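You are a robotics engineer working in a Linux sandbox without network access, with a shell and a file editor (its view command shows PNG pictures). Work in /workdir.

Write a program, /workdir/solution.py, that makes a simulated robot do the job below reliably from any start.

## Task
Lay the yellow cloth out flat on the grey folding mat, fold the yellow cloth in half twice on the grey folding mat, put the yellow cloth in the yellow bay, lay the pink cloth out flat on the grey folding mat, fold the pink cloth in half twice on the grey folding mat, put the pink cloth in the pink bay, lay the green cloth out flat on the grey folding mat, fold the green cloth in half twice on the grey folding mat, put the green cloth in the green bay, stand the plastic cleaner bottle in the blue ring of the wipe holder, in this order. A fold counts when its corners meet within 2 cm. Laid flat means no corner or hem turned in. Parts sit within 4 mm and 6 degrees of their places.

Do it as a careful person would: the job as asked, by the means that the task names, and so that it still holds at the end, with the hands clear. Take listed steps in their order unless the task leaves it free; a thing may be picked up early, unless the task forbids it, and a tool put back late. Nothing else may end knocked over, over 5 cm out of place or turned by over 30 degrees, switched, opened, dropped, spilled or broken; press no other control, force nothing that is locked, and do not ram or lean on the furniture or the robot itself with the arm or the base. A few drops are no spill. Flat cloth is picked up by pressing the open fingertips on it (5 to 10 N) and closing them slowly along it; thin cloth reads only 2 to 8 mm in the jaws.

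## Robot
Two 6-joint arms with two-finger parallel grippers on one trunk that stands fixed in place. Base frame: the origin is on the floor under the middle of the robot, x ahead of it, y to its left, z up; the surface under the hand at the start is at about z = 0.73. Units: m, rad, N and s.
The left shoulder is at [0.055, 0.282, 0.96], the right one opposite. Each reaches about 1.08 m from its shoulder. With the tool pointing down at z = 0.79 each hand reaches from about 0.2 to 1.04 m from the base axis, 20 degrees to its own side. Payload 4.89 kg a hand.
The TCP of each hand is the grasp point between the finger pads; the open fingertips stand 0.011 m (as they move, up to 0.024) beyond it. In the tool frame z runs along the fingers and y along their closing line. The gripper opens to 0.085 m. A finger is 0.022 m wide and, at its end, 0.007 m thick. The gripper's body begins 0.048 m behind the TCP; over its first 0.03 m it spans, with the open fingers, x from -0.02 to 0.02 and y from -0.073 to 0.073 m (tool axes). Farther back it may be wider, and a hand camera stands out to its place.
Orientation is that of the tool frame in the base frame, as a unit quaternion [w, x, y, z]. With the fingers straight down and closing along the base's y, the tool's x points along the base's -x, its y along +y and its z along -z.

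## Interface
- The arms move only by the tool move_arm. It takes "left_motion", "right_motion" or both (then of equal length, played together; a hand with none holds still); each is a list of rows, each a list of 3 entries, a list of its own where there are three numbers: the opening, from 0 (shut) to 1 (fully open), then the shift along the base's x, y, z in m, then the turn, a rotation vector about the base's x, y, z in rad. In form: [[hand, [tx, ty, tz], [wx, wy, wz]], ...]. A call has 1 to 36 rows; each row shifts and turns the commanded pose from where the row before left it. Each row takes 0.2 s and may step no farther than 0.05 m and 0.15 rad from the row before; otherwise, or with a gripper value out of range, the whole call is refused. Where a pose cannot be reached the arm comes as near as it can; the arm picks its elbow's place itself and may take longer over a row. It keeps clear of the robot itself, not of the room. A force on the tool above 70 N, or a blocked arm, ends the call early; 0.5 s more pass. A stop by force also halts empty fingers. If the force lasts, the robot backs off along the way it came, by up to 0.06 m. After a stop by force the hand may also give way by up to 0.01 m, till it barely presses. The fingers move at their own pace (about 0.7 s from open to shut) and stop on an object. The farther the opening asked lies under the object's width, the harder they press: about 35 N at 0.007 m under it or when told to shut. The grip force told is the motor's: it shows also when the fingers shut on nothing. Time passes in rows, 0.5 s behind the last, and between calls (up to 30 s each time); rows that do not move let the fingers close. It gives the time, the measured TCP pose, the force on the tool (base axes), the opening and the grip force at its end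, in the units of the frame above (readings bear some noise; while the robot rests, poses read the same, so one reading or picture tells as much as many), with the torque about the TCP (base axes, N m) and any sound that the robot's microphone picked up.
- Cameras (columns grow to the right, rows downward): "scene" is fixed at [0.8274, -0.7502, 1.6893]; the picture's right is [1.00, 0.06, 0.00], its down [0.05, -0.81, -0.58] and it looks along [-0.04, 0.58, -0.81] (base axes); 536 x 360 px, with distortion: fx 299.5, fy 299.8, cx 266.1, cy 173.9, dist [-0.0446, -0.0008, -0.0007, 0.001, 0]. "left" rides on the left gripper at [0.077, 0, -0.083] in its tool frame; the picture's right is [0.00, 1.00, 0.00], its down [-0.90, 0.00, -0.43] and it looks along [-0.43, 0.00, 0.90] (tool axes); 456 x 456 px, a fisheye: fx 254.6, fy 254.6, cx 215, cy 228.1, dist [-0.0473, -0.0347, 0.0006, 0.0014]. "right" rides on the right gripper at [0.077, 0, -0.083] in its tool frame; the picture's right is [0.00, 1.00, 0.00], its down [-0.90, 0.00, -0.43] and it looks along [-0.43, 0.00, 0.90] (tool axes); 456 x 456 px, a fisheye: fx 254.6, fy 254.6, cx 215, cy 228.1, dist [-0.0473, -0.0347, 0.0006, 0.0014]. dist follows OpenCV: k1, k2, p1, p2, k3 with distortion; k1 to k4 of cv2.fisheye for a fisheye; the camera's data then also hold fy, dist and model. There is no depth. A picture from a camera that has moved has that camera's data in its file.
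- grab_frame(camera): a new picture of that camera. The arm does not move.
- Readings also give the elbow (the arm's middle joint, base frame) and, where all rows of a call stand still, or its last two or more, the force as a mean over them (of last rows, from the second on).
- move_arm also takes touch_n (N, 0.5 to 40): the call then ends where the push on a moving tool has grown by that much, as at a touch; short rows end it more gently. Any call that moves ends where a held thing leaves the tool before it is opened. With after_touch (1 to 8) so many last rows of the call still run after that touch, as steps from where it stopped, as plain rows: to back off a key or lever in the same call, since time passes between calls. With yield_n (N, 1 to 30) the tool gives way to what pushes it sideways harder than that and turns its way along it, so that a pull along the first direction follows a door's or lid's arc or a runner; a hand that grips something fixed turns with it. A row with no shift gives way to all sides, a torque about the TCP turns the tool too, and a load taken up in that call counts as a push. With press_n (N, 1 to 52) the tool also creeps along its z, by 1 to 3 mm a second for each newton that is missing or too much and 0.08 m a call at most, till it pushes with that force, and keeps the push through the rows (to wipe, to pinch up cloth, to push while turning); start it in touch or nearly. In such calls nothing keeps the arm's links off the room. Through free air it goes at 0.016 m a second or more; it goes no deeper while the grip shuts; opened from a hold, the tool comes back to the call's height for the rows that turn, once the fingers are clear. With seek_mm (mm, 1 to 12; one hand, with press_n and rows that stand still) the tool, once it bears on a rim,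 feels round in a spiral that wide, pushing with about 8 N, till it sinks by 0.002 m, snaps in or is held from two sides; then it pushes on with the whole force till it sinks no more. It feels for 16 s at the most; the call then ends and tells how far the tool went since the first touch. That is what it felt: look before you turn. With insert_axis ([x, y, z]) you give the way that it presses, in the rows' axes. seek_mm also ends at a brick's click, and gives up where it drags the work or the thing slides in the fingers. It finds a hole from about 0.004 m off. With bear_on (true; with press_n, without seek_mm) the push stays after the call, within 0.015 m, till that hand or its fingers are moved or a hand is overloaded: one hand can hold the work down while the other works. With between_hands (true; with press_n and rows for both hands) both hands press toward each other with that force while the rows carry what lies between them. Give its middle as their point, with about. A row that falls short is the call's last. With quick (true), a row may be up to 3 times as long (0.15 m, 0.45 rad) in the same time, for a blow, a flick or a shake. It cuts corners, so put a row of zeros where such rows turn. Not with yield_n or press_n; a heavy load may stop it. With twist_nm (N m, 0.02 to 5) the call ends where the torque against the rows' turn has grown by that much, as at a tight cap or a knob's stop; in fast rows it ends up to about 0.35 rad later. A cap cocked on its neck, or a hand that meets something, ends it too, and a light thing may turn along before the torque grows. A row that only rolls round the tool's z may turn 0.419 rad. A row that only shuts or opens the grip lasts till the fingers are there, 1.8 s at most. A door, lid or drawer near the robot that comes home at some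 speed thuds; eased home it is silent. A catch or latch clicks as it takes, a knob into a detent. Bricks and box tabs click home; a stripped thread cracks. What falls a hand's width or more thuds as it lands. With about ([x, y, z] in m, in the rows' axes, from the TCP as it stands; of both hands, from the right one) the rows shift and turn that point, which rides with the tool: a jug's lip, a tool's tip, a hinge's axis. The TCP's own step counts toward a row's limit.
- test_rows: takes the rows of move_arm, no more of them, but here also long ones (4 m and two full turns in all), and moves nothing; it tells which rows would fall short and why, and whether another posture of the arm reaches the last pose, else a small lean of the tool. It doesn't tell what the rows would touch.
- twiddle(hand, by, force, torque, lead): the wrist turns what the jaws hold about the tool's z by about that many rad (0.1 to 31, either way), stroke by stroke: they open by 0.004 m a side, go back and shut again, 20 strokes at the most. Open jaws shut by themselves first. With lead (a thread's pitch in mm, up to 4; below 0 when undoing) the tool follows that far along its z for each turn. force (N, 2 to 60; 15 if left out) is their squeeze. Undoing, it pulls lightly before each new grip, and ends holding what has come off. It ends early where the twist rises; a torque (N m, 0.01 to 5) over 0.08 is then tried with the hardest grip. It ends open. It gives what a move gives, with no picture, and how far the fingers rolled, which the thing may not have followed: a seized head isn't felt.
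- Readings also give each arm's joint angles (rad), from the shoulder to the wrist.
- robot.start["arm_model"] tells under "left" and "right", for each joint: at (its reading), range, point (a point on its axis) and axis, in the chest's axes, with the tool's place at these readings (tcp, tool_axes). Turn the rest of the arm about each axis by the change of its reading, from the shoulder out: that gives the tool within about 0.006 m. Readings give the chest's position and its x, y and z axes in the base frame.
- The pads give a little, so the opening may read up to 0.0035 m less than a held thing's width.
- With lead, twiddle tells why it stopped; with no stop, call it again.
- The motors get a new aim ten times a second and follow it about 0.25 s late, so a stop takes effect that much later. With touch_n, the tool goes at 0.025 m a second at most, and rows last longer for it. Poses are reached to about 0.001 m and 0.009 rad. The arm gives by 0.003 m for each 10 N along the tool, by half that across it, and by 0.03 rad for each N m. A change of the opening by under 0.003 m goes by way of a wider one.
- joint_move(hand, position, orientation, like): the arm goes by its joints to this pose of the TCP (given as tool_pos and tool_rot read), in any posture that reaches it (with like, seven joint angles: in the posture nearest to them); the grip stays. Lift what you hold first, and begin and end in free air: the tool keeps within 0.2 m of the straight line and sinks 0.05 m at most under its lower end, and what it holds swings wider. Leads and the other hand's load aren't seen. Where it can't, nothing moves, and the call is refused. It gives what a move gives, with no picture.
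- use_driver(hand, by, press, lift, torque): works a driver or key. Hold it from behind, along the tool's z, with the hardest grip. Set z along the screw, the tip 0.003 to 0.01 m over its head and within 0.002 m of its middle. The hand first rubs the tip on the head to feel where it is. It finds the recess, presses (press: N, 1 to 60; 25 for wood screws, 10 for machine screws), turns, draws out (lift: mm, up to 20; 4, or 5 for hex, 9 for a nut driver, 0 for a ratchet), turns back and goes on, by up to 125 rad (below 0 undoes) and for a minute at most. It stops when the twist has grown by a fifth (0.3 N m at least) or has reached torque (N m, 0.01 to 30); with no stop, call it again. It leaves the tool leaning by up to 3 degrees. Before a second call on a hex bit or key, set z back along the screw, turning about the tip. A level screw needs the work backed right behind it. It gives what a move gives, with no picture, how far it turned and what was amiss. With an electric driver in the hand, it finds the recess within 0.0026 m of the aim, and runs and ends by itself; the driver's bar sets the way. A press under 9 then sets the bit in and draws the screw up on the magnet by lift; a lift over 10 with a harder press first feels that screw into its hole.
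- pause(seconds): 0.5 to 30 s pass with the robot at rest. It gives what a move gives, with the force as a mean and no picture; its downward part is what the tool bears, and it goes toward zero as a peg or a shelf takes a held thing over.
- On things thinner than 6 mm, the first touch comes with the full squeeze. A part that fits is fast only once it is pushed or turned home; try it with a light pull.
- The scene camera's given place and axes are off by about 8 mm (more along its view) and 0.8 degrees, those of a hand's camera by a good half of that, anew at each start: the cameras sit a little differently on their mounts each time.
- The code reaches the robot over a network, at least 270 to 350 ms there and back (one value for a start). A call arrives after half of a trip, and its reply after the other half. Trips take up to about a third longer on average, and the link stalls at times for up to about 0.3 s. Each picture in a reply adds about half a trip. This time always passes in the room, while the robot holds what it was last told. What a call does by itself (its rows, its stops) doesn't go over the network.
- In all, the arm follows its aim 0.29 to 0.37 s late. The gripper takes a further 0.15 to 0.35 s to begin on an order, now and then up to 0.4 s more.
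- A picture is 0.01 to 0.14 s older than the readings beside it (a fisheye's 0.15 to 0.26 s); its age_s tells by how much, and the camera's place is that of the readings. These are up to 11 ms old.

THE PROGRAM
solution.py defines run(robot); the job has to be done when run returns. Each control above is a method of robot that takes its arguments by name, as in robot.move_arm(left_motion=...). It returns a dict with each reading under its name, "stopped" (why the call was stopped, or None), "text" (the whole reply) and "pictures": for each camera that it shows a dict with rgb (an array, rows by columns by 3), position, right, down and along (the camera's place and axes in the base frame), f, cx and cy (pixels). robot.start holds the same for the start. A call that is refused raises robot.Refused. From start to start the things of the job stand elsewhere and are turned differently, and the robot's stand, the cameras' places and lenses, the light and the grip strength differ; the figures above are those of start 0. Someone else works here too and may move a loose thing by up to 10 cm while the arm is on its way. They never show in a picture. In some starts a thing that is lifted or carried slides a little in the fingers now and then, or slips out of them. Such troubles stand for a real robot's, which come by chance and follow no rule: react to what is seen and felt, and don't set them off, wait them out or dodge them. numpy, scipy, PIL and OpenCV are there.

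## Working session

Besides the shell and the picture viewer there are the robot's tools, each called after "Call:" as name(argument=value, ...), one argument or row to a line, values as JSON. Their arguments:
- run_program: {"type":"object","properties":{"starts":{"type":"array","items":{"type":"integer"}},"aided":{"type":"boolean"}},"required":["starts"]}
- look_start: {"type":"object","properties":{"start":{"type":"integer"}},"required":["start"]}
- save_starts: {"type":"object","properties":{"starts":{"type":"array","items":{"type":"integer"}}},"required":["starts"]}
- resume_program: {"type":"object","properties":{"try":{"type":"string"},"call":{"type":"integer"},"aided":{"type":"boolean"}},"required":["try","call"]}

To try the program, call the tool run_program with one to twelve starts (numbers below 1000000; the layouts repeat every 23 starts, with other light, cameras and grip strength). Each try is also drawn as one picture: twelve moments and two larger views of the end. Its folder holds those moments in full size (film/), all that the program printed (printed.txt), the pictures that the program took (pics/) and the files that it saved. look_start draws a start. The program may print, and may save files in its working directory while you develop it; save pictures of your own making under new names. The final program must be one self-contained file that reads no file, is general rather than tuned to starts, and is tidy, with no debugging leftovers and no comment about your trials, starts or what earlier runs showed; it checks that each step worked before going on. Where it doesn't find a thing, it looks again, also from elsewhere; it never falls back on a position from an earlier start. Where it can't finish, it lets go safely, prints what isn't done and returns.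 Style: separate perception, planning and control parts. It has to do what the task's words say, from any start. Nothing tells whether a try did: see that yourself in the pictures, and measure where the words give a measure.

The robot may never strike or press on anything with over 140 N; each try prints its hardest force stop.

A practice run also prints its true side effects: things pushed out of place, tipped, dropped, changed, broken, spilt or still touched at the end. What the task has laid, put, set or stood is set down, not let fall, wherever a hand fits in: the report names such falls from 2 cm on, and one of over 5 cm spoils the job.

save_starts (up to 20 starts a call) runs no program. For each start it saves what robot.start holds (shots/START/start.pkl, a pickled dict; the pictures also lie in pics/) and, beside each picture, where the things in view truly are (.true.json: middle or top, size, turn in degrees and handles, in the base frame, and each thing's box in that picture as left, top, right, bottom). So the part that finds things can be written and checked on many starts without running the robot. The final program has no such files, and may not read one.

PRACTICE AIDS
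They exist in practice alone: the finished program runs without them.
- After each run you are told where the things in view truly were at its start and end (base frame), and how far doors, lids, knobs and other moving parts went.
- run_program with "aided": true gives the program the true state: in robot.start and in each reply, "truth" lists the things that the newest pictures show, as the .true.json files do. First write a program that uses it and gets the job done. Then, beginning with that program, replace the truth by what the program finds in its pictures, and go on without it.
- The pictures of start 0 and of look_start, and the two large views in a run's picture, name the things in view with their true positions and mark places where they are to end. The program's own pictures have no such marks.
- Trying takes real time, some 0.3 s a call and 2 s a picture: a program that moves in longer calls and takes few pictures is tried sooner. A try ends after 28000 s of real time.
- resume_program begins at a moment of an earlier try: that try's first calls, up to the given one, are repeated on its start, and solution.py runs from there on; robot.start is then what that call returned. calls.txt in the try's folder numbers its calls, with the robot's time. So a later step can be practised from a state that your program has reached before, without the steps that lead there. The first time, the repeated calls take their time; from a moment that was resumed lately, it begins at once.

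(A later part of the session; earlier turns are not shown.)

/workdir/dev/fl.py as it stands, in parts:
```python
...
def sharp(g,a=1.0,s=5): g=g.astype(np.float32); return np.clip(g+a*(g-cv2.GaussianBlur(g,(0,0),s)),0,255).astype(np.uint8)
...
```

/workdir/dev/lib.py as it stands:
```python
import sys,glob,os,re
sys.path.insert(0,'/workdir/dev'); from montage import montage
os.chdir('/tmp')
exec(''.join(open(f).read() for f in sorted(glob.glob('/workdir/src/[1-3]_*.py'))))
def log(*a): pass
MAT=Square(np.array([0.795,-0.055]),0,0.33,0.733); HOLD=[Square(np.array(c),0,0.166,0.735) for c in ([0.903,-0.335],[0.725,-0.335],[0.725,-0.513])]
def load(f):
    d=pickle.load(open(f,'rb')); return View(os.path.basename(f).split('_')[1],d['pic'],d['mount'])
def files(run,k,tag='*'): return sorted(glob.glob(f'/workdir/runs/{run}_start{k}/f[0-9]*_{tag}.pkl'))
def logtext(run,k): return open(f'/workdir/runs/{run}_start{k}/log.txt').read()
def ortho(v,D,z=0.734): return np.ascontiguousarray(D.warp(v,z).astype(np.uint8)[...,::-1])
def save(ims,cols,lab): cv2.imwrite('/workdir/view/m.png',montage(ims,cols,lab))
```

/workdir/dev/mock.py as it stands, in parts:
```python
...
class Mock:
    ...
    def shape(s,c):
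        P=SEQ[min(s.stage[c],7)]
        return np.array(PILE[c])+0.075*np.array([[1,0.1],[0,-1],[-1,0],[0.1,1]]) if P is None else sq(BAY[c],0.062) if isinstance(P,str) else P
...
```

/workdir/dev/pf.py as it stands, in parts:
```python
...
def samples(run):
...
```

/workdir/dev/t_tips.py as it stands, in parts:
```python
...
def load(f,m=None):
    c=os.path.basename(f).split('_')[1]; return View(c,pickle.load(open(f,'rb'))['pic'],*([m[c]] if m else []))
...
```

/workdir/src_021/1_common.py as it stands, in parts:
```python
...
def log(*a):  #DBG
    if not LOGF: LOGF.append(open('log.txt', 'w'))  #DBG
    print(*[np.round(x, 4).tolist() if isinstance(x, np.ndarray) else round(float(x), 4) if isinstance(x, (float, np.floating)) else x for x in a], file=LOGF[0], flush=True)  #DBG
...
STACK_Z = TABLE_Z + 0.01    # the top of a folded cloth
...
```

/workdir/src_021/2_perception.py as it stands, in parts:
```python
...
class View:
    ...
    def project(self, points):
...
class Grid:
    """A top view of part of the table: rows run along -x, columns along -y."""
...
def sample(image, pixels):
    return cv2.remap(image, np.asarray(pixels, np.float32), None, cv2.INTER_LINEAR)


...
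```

View /workdir/view/m.png

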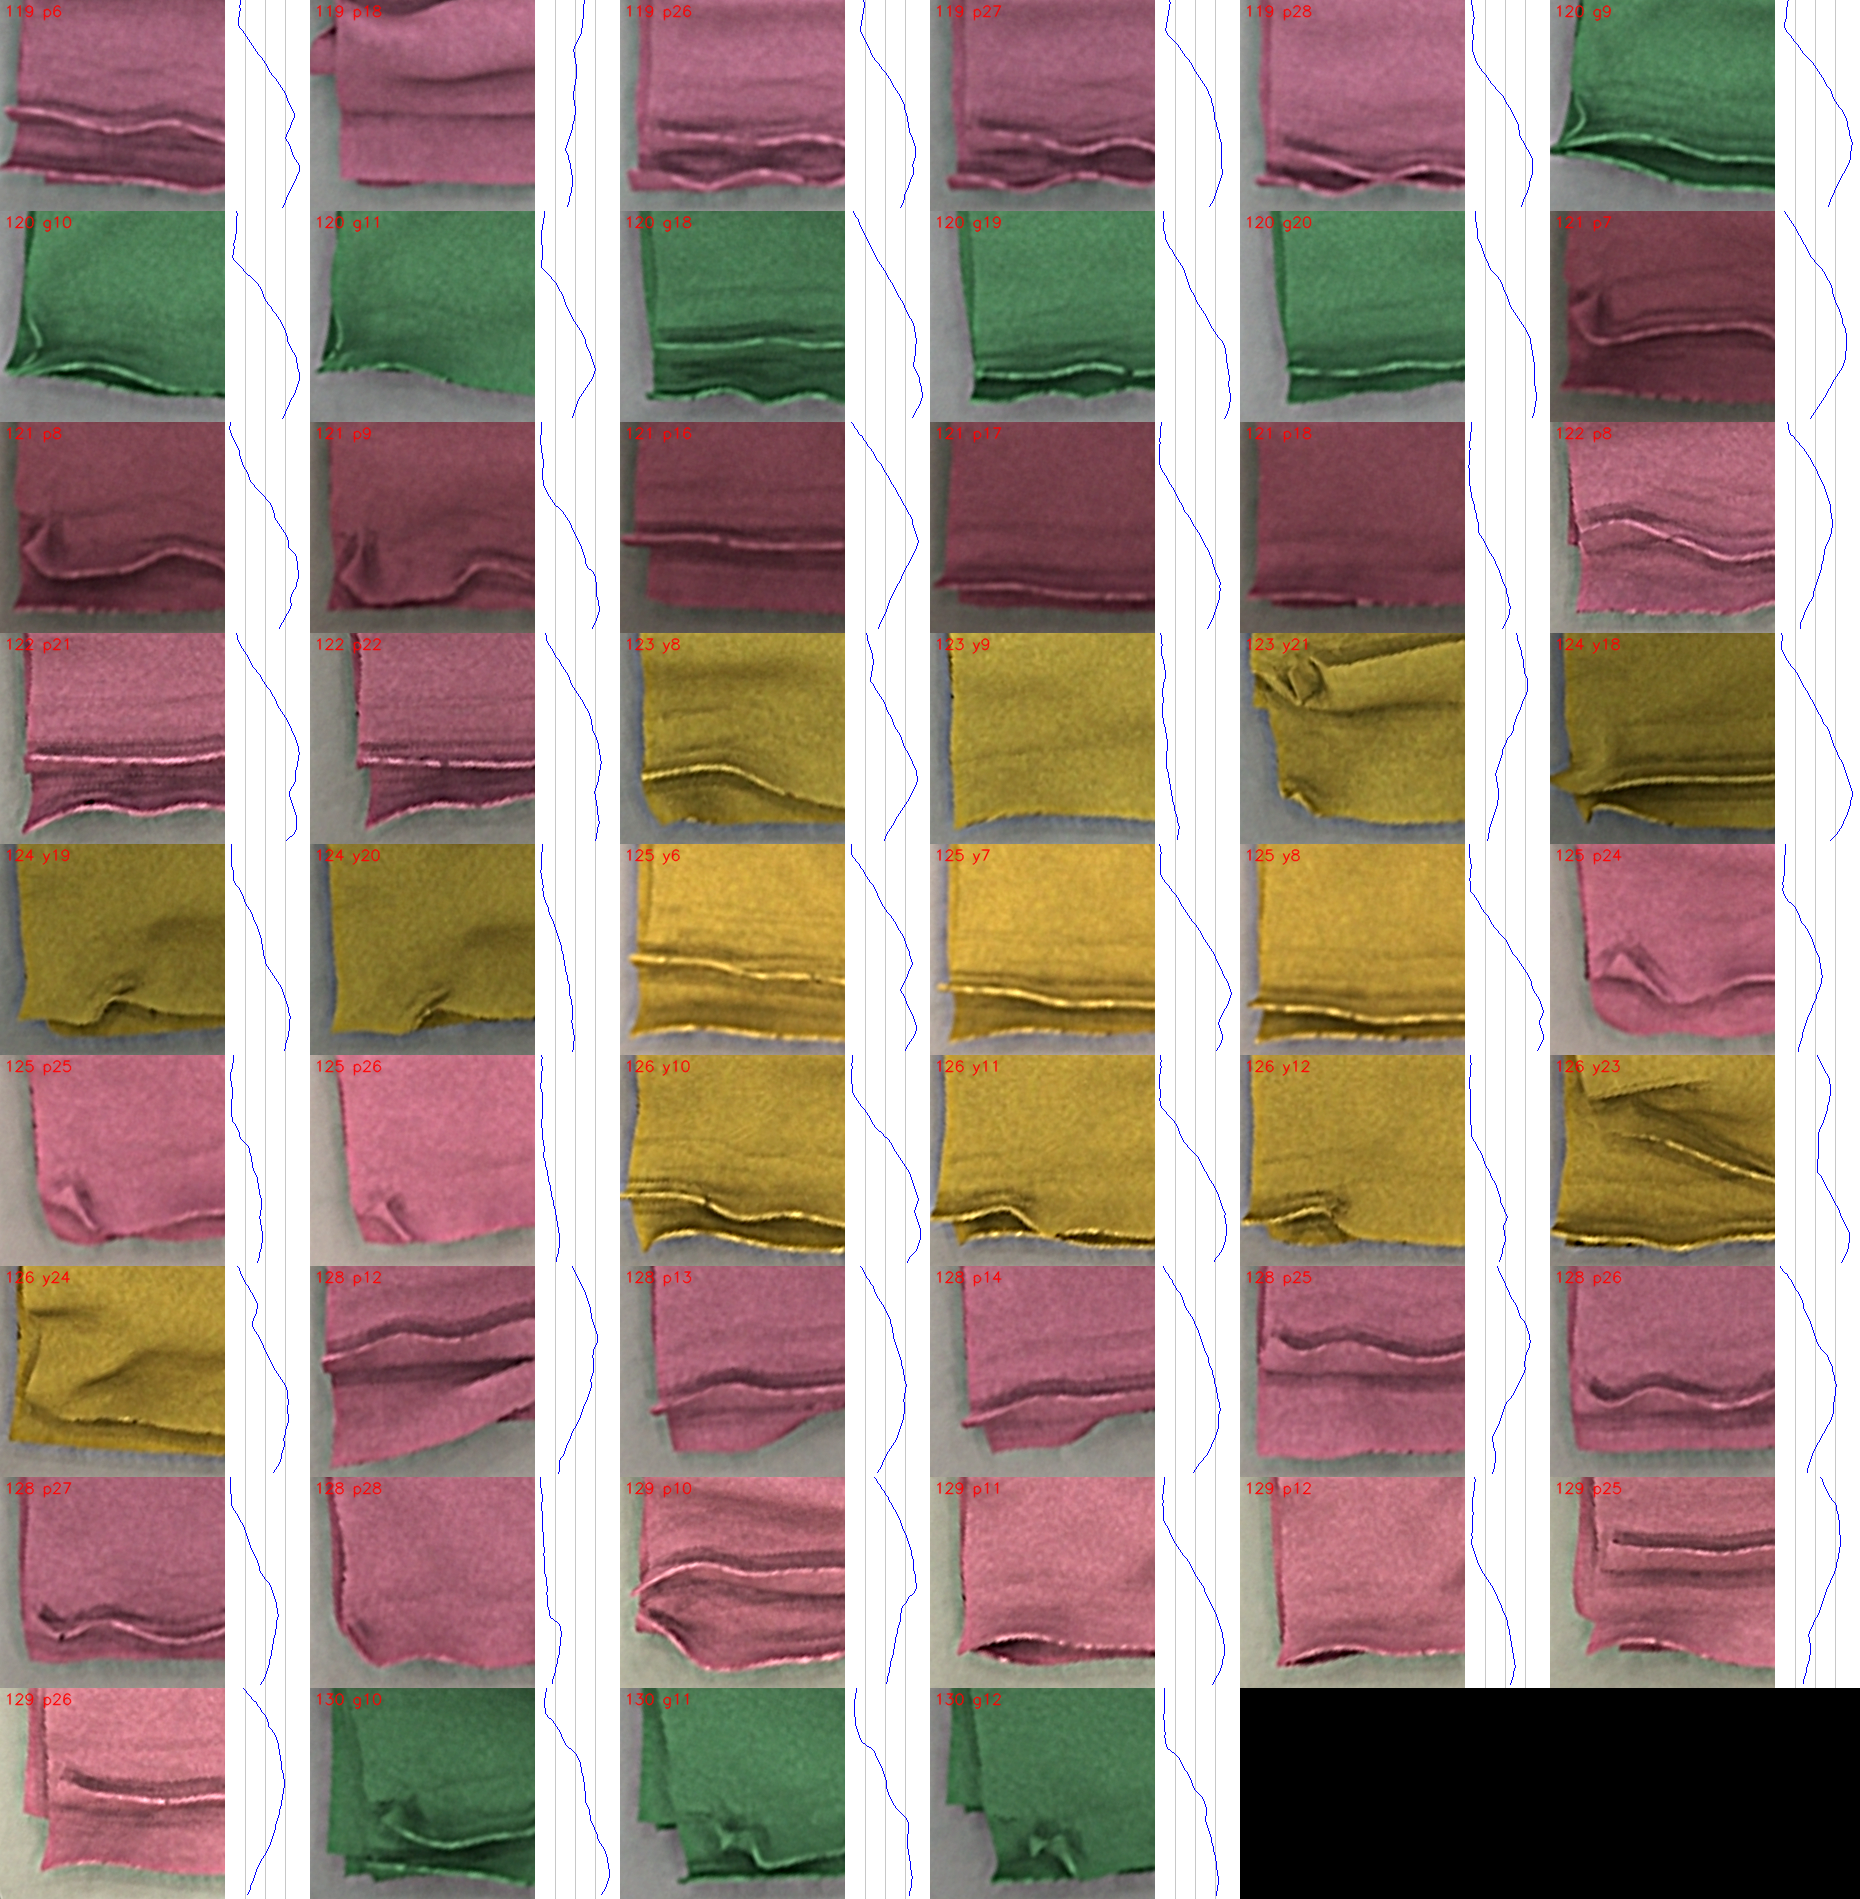

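```bash
cd /workdir; grep -n "def sample" -A8 src/2_perception.py; cat > dev/pg.py <<'E'
import sys; A4=sys.argv; sys.argv=['x']
exec(open('/workdir/dev/pf.py').read().split("if __name__=='__main__':\n    run=A3")[0])
def inset(view,corner,way,aside,depth,band,thr):
    back=np.arange(depth,-0.004,-0.001)
    xy=corner-np.arange(*band,0.001)[:,None,None]*aside-back[:,None]*way
    level=sample(np.log(view.rgb.sum(2,dtype=np.float32)+10),view.project(np.dstack([xy,np.full(xy.shape[:2],STACK_Z)])))
    steep=np.abs(np.gradient(cv2.GaussianBlur(level,(0,0),0.8,sigmaY=2.5),axis=1))>thr
    return np.median(np.where(steep,back-0.003,0).max(1))
run=A4[1]; lo,hi=int(A4[2]),int(A4[3]); ims=[];lab=[]
for k,tag,F,outline,hem,end in samples(run)[lo:hi]:
    v=load(F); h=(outline@hem).max(); o=(outline[outline@hem>h-0.018]@end).max(); c=h*hem+o*end
    xy2=(h+0.005-np.arange(0,0.075,0.001/3))[None,:,None]*hem+(o-0.064+np.arange(0,0.07,0.001/3))[:,None,None]*end
    im=sharp(cv2.remap(v.rgb,v.project(np.dstack([xy2,np.full(xy2.shape[:2],0.74)])).astype(np.float32),None,cv2.INTER_CUBIC)[...,::-1]).copy()
    s=''
    for thr,col,r in ((0.02,(255,0,0),7),(0.028,(0,0,255),5),(0.04,(255,255,255),3)):
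        a=inset(v,c,end,hem,0.05,(0.008,0.04),thr); b=inset(v,c-a*end,hem,end,0.028,(0.015,0.05),thr)
        cv2.circle(im,(int(15+3000*b),int(192-3000*a)),r,col,1); s+=' %d,%d'%(1000*a,1000*b)
    ims.append(im); lab.append('%s %s'%(k,tag)+s)
save(ims,8,lab)
E
python3 dev/pg.py 021 0 56
```

```text
86:def sample(image, pixels):
87-    return cv2.remap(image, np.asarray(pixels, np.float32), None, cv2.INTER_LINEAR)
88-
89-
90-def balanced(image):
91-    """The picture with the colour cast of its greys taken out, scaled to 0..1."""
92-    few = image[::5, ::5].reshape(-1, 3).astype(np.float32)
93-    grey = few[(few.min(1) > 40) & (few.max(1) < 245) & (np.ptp(few, axis=1) < 0.2 * few.max(1))]
94-    gain = 1 / np.median(grey / grey.mean(1, keepdims=True), axis=0) if len(grey) > 50 else np.ones(3)
```

View /workdir/view/m.png

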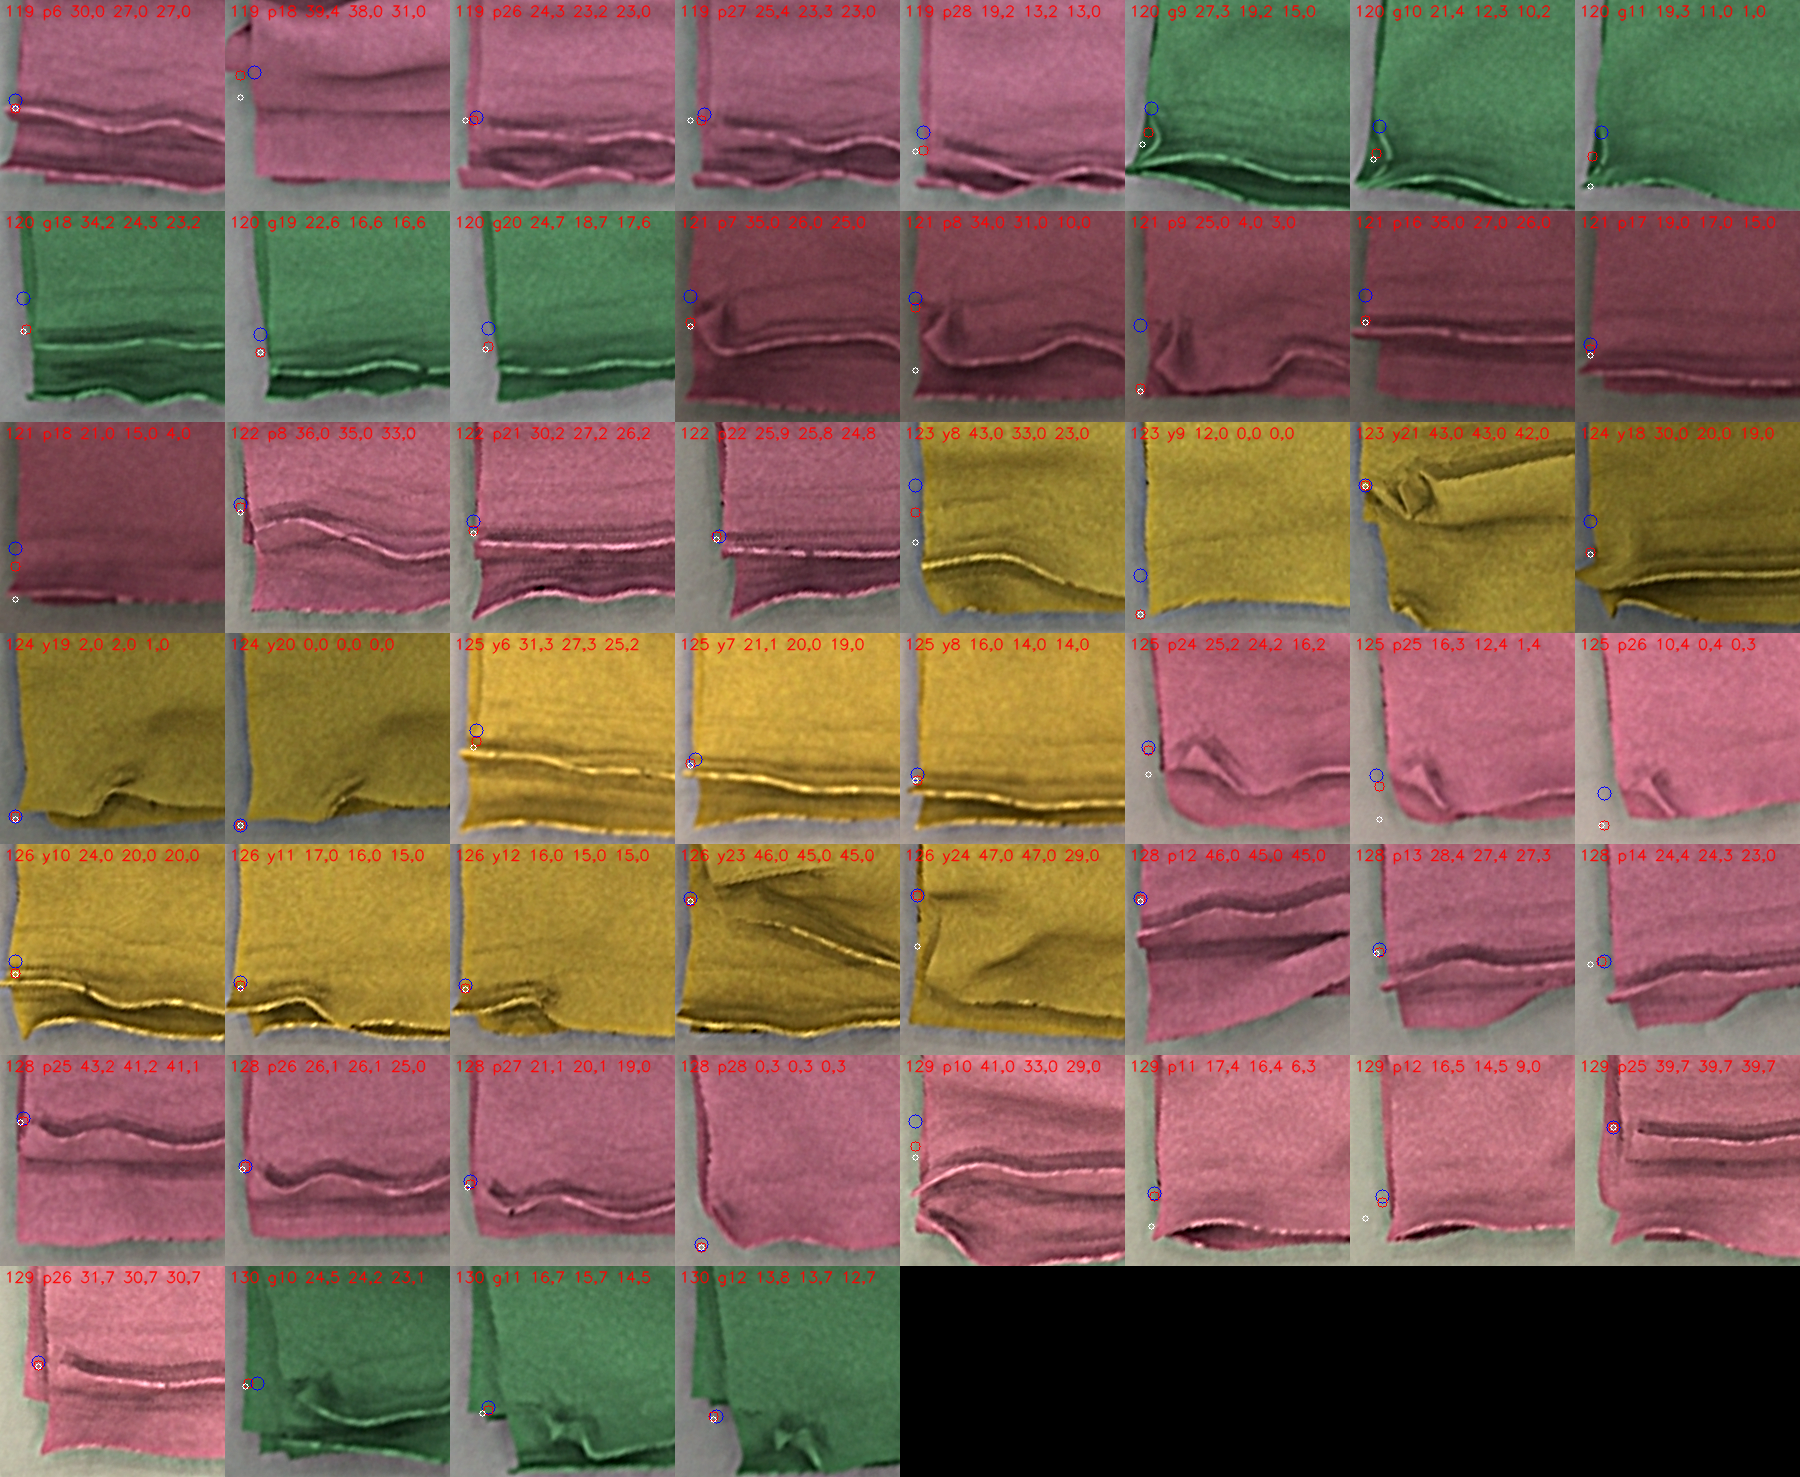

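```bash
cd /workdir; for d in runs/021_start*; do awk -v k=${d##*start} '/^chosen F1/{f=1;p=""} f&&/^PINCH/{p=p $0} f&&/^SEE/{s=$0} f&&/^FOLDS/{print k,$2,p,s; f=0}' $d/log.txt; done | sed 's/centre.*sides/sides/; s/yaw.*//' | cut -c1-220; cat > /tmp/b.py <<'E'
import sys; sys.argv=['x']
exec(open('/workdir/dev/lib.py').read())
ims=[];lab=[]
D=Grid(np.array([0.8,-0.055]),0.18,0.001)
for k,ts in ((124,('y7','y8','y12','y13')),(127,('p13','p14','p20','p21'))):
    for t in ts:
        F=[f for f in files('021',k,'*_'+t) if 'scene' not in f]
        ims.append(ortho(load(F[0]),D)); lab.append('%s %s'%(k,t))
save(ims,4,lab)
E
python3 /tmp/b.py
```

```text
119 1 PINCH {'left': 0.0023, 'right': 0.0025} SEE p5 area 0.0331 sides [0.2591, 0.1272, 0.2585, 0.1294] gaps [0.0035, 0.0038, 0.0007, 0.002] stray 0.0032 skew 0.0099 
119 1 PINCH {'left': 0.0071, 'right': 0.0024} SEE p17 area 0.0322 sides [0.2625, 0.1294, 0.2518, 0.1232] gaps [0.0094, 0.0067, 0.0012, 0.0023] stray 0.0062 skew 0.0682 
119 1 PINCH {'left': 0.0022, 'right': 0.0025} SEE p25 area 0.0327 sides [0.2587, 0.1288, 0.2589, 0.1252] gaps [0.0014, 0.0051, 0.0012, 0.0028] stray 0.0036 skew 0.0249 
120 1 PINCH {'left': 0.0024, 'right': 0.0023} SEE g8 area 0.0325 sides [0.2636, 0.1262, 0.2562, 0.1251] gaps [0.0037, 0.0064, 0.0011, 0.0021] stray 0.0042 skew 0.0414 
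120 1 PINCH {'left': 0.0021, 'right': 0.0022} SEE g17 area 0.0325 sides [0.2592, 0.1273, 0.2576, 0.1248] gaps [0.0043, 0.0024, 0.0022, 0.0005] stray 0.0029 skew 0.0243 
121 1 PINCH {'left': 0.0021, 'right': 0.0026} SEE p6 area 0.0322 sides [0.2608, 0.123, 0.2586, 0.1251] gaps [0.0043, 0.0056, 0.0019, 0.0012] stray 0.0041 skew 0.0227 
121 1 PINCH {'left': 0.0024, 'right': 0.0023} SEE p15 area 0.0335 sides [0.2676, 0.127, 0.2653, 0.1282] gaps [0.0022, 0.0131, 0.0072, 0.0039] stray 0.0098 skew 0.0126 
122 1 PINCH {'left': 0.0025, 'right': 0.0022} SEE p7 area 0.0328 sides [0.2575, 0.1286, 0.259, 0.1263] gaps [0.0025, 0.0033, 0.001, 0.0019] stray 0.0022 skew 0.0107 
122 1 PINCH {'left': 0.0024, 'right': 0.0028} SEE p20 area 0.0330 sides [0.2608, 0.128, 0.2587, 0.1266] gaps [0.0025, 0.0038, 0.0023, 0.0008] stray 0.0024 skew 0.0169 
123 1 PINCH {'left': 0.0027, 'right': 0.0023} SEE y7 area 0.0326 sides [0.2646, 0.1242, 0.2579, 0.1262] gaps [0.0057, 0.0071, 0.0006, 0.0006] stray 0.0057 skew 0.04 
123 1 PINCH {'left': 0.0018, 'right': 0.0018} SEE y20 area 0.0322 sides [0.262, 0.1256, 0.2558, 0.1267] gaps [0.0114, 0.0055, 0.0059, 0.0074] stray 0.0082 skew 0.0452 
124 None PINCH {'left': 0.0023, 'right': 0.0025} SEE y8 area 0.0331 sides [0.2566, 0.1155, 0.2624, 0.1401] gaps [0.0081, 0.0064, 0.0034, 0.0005] stray 0.0084 skew 0.1339 
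124 None PINCH {'left': 0.0023, 'right': 0.0024} SEE y13 area 0.0339 sides [0.2713, 0.1349, 0.2566, 0.1251] gaps [0.007, 0.0146, 0.0011, 0.0006] stray 0.0115 skew 0.1266 
124 1 PINCH {'left': 0.0023, 'right': 0.0027} SEE y17 area 0.0329 sides [0.263, 0.128, 0.2618, 0.125] gaps [0.002, 0.0071, 0.0008, 0.0078] stray 0.0064 skew 0.0181 
125 1 PINCH {'left': 0.0024, 'right': 0.0025} SEE y5 area 0.0328 sides [0.2604, 0.1266, 0.2613, 0.1272] gaps [0.0038, 0.0058, 0.0061, 0.0025] stray 0.0045 skew 0.0101 
125 1 PINCH {'left': 0.0025, 'right': 0.0025} SEE p23 area 0.0329 sides [0.2587, 0.1274, 0.2614, 0.1267] gaps [0.0053, 0.0029, 0.0009, 0.0018] stray 0.0044 skew 0.0182 
126 1 PINCH {'left': 0.0024, 'right': 0.0024} SEE y9 area 0.0333 sides [0.2635, 0.1276, 0.2601, 0.1273] gaps [0.0044, 0.0051, 0.0002, 0.0014] stray 0.0034 skew 0.0168 
126 1 PINCH {'left': 0.002, 'right': 0.0019} SEE y22 area 0.0321 sides [0.2662, 0.1236, 0.2532, 0.1244] gaps [0.0053, 0.0079, 0.0027, 0.0005] stray 0.0054 skew 0.0602 
127 None PINCH {'left': 0.0027, 'right': 0.0023} SEE p14 area 0.0285 sides [0.2598, 0.1087, 0.2557, 0.1148] gaps [0.0072, 0.0037, 0.0013, 0.0057] stray 0.006 skew 0.0306 
127 1 PINCH {'left': 0.0033, 'right': 0.0021} SEE p20 area 0.0321 sides [0.2622, 0.1258, 0.2546, 0.1217] gaps [0.0069, 0.0043, 0.0004, 0.004] stray 0.0093 skew 0.048 
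128 1 PINCH {'left': 0.0027, 'right': 0.0022} SEE p11 area 0.0322 sides [0.2565, 0.1282, 0.2569, 0.1239] gaps [0.0028, 0.0076, 0.0031, 0.0005] stray 0.0057 skew 0.0157 
128 1 PINCH {'left': 0.0022, 'right': 0.0019} SEE p24 area 0.0323 sides [0.2561, 0.1282, 0.2585, 0.125] gaps [0.0038, 0.0061, 0.001, 0.0017] stray 0.0046 skew 0.0234 
129 1 PINCH {'left': 0.002, 'right': 0.0021} SEE p9 area 0.0324 sides [0.2594, 0.1257, 0.2575, 0.1252] gaps [0.0041, 0.0036, 0.0008, 0.0026] stray 0.003 skew 0.013 
129 1 PINCH {'left': 0.0019, 'right': 0.0023} SEE p24 area 0.0320 sides [0.2599, 0.1229, 0.2558, 0.1263] gaps [0.0038, 0.0066, 0.0034, 0.0045] stray 0.0042 skew 0.0464 
130 1 PINCH {'left': 0.0021, 'right': 0.0021} SEE g9 area 0.0323 sides [0.2611, 0.1262, 0.2582, 0.1252] gaps [0.0064, 0.0049, 0.0023, 0.0014] stray 0.0077 skew 0.0384 
130 None PINCH {'left': 0.002, 'right': 0.0021} SEE g28 area 0.0329 sides [0.2742, 0.1169, 0.2654, 0.1314] gaps [0.0048, 0.0201, 0.0025, 0.0041] stray 0.0152 skew 0.0784 
```

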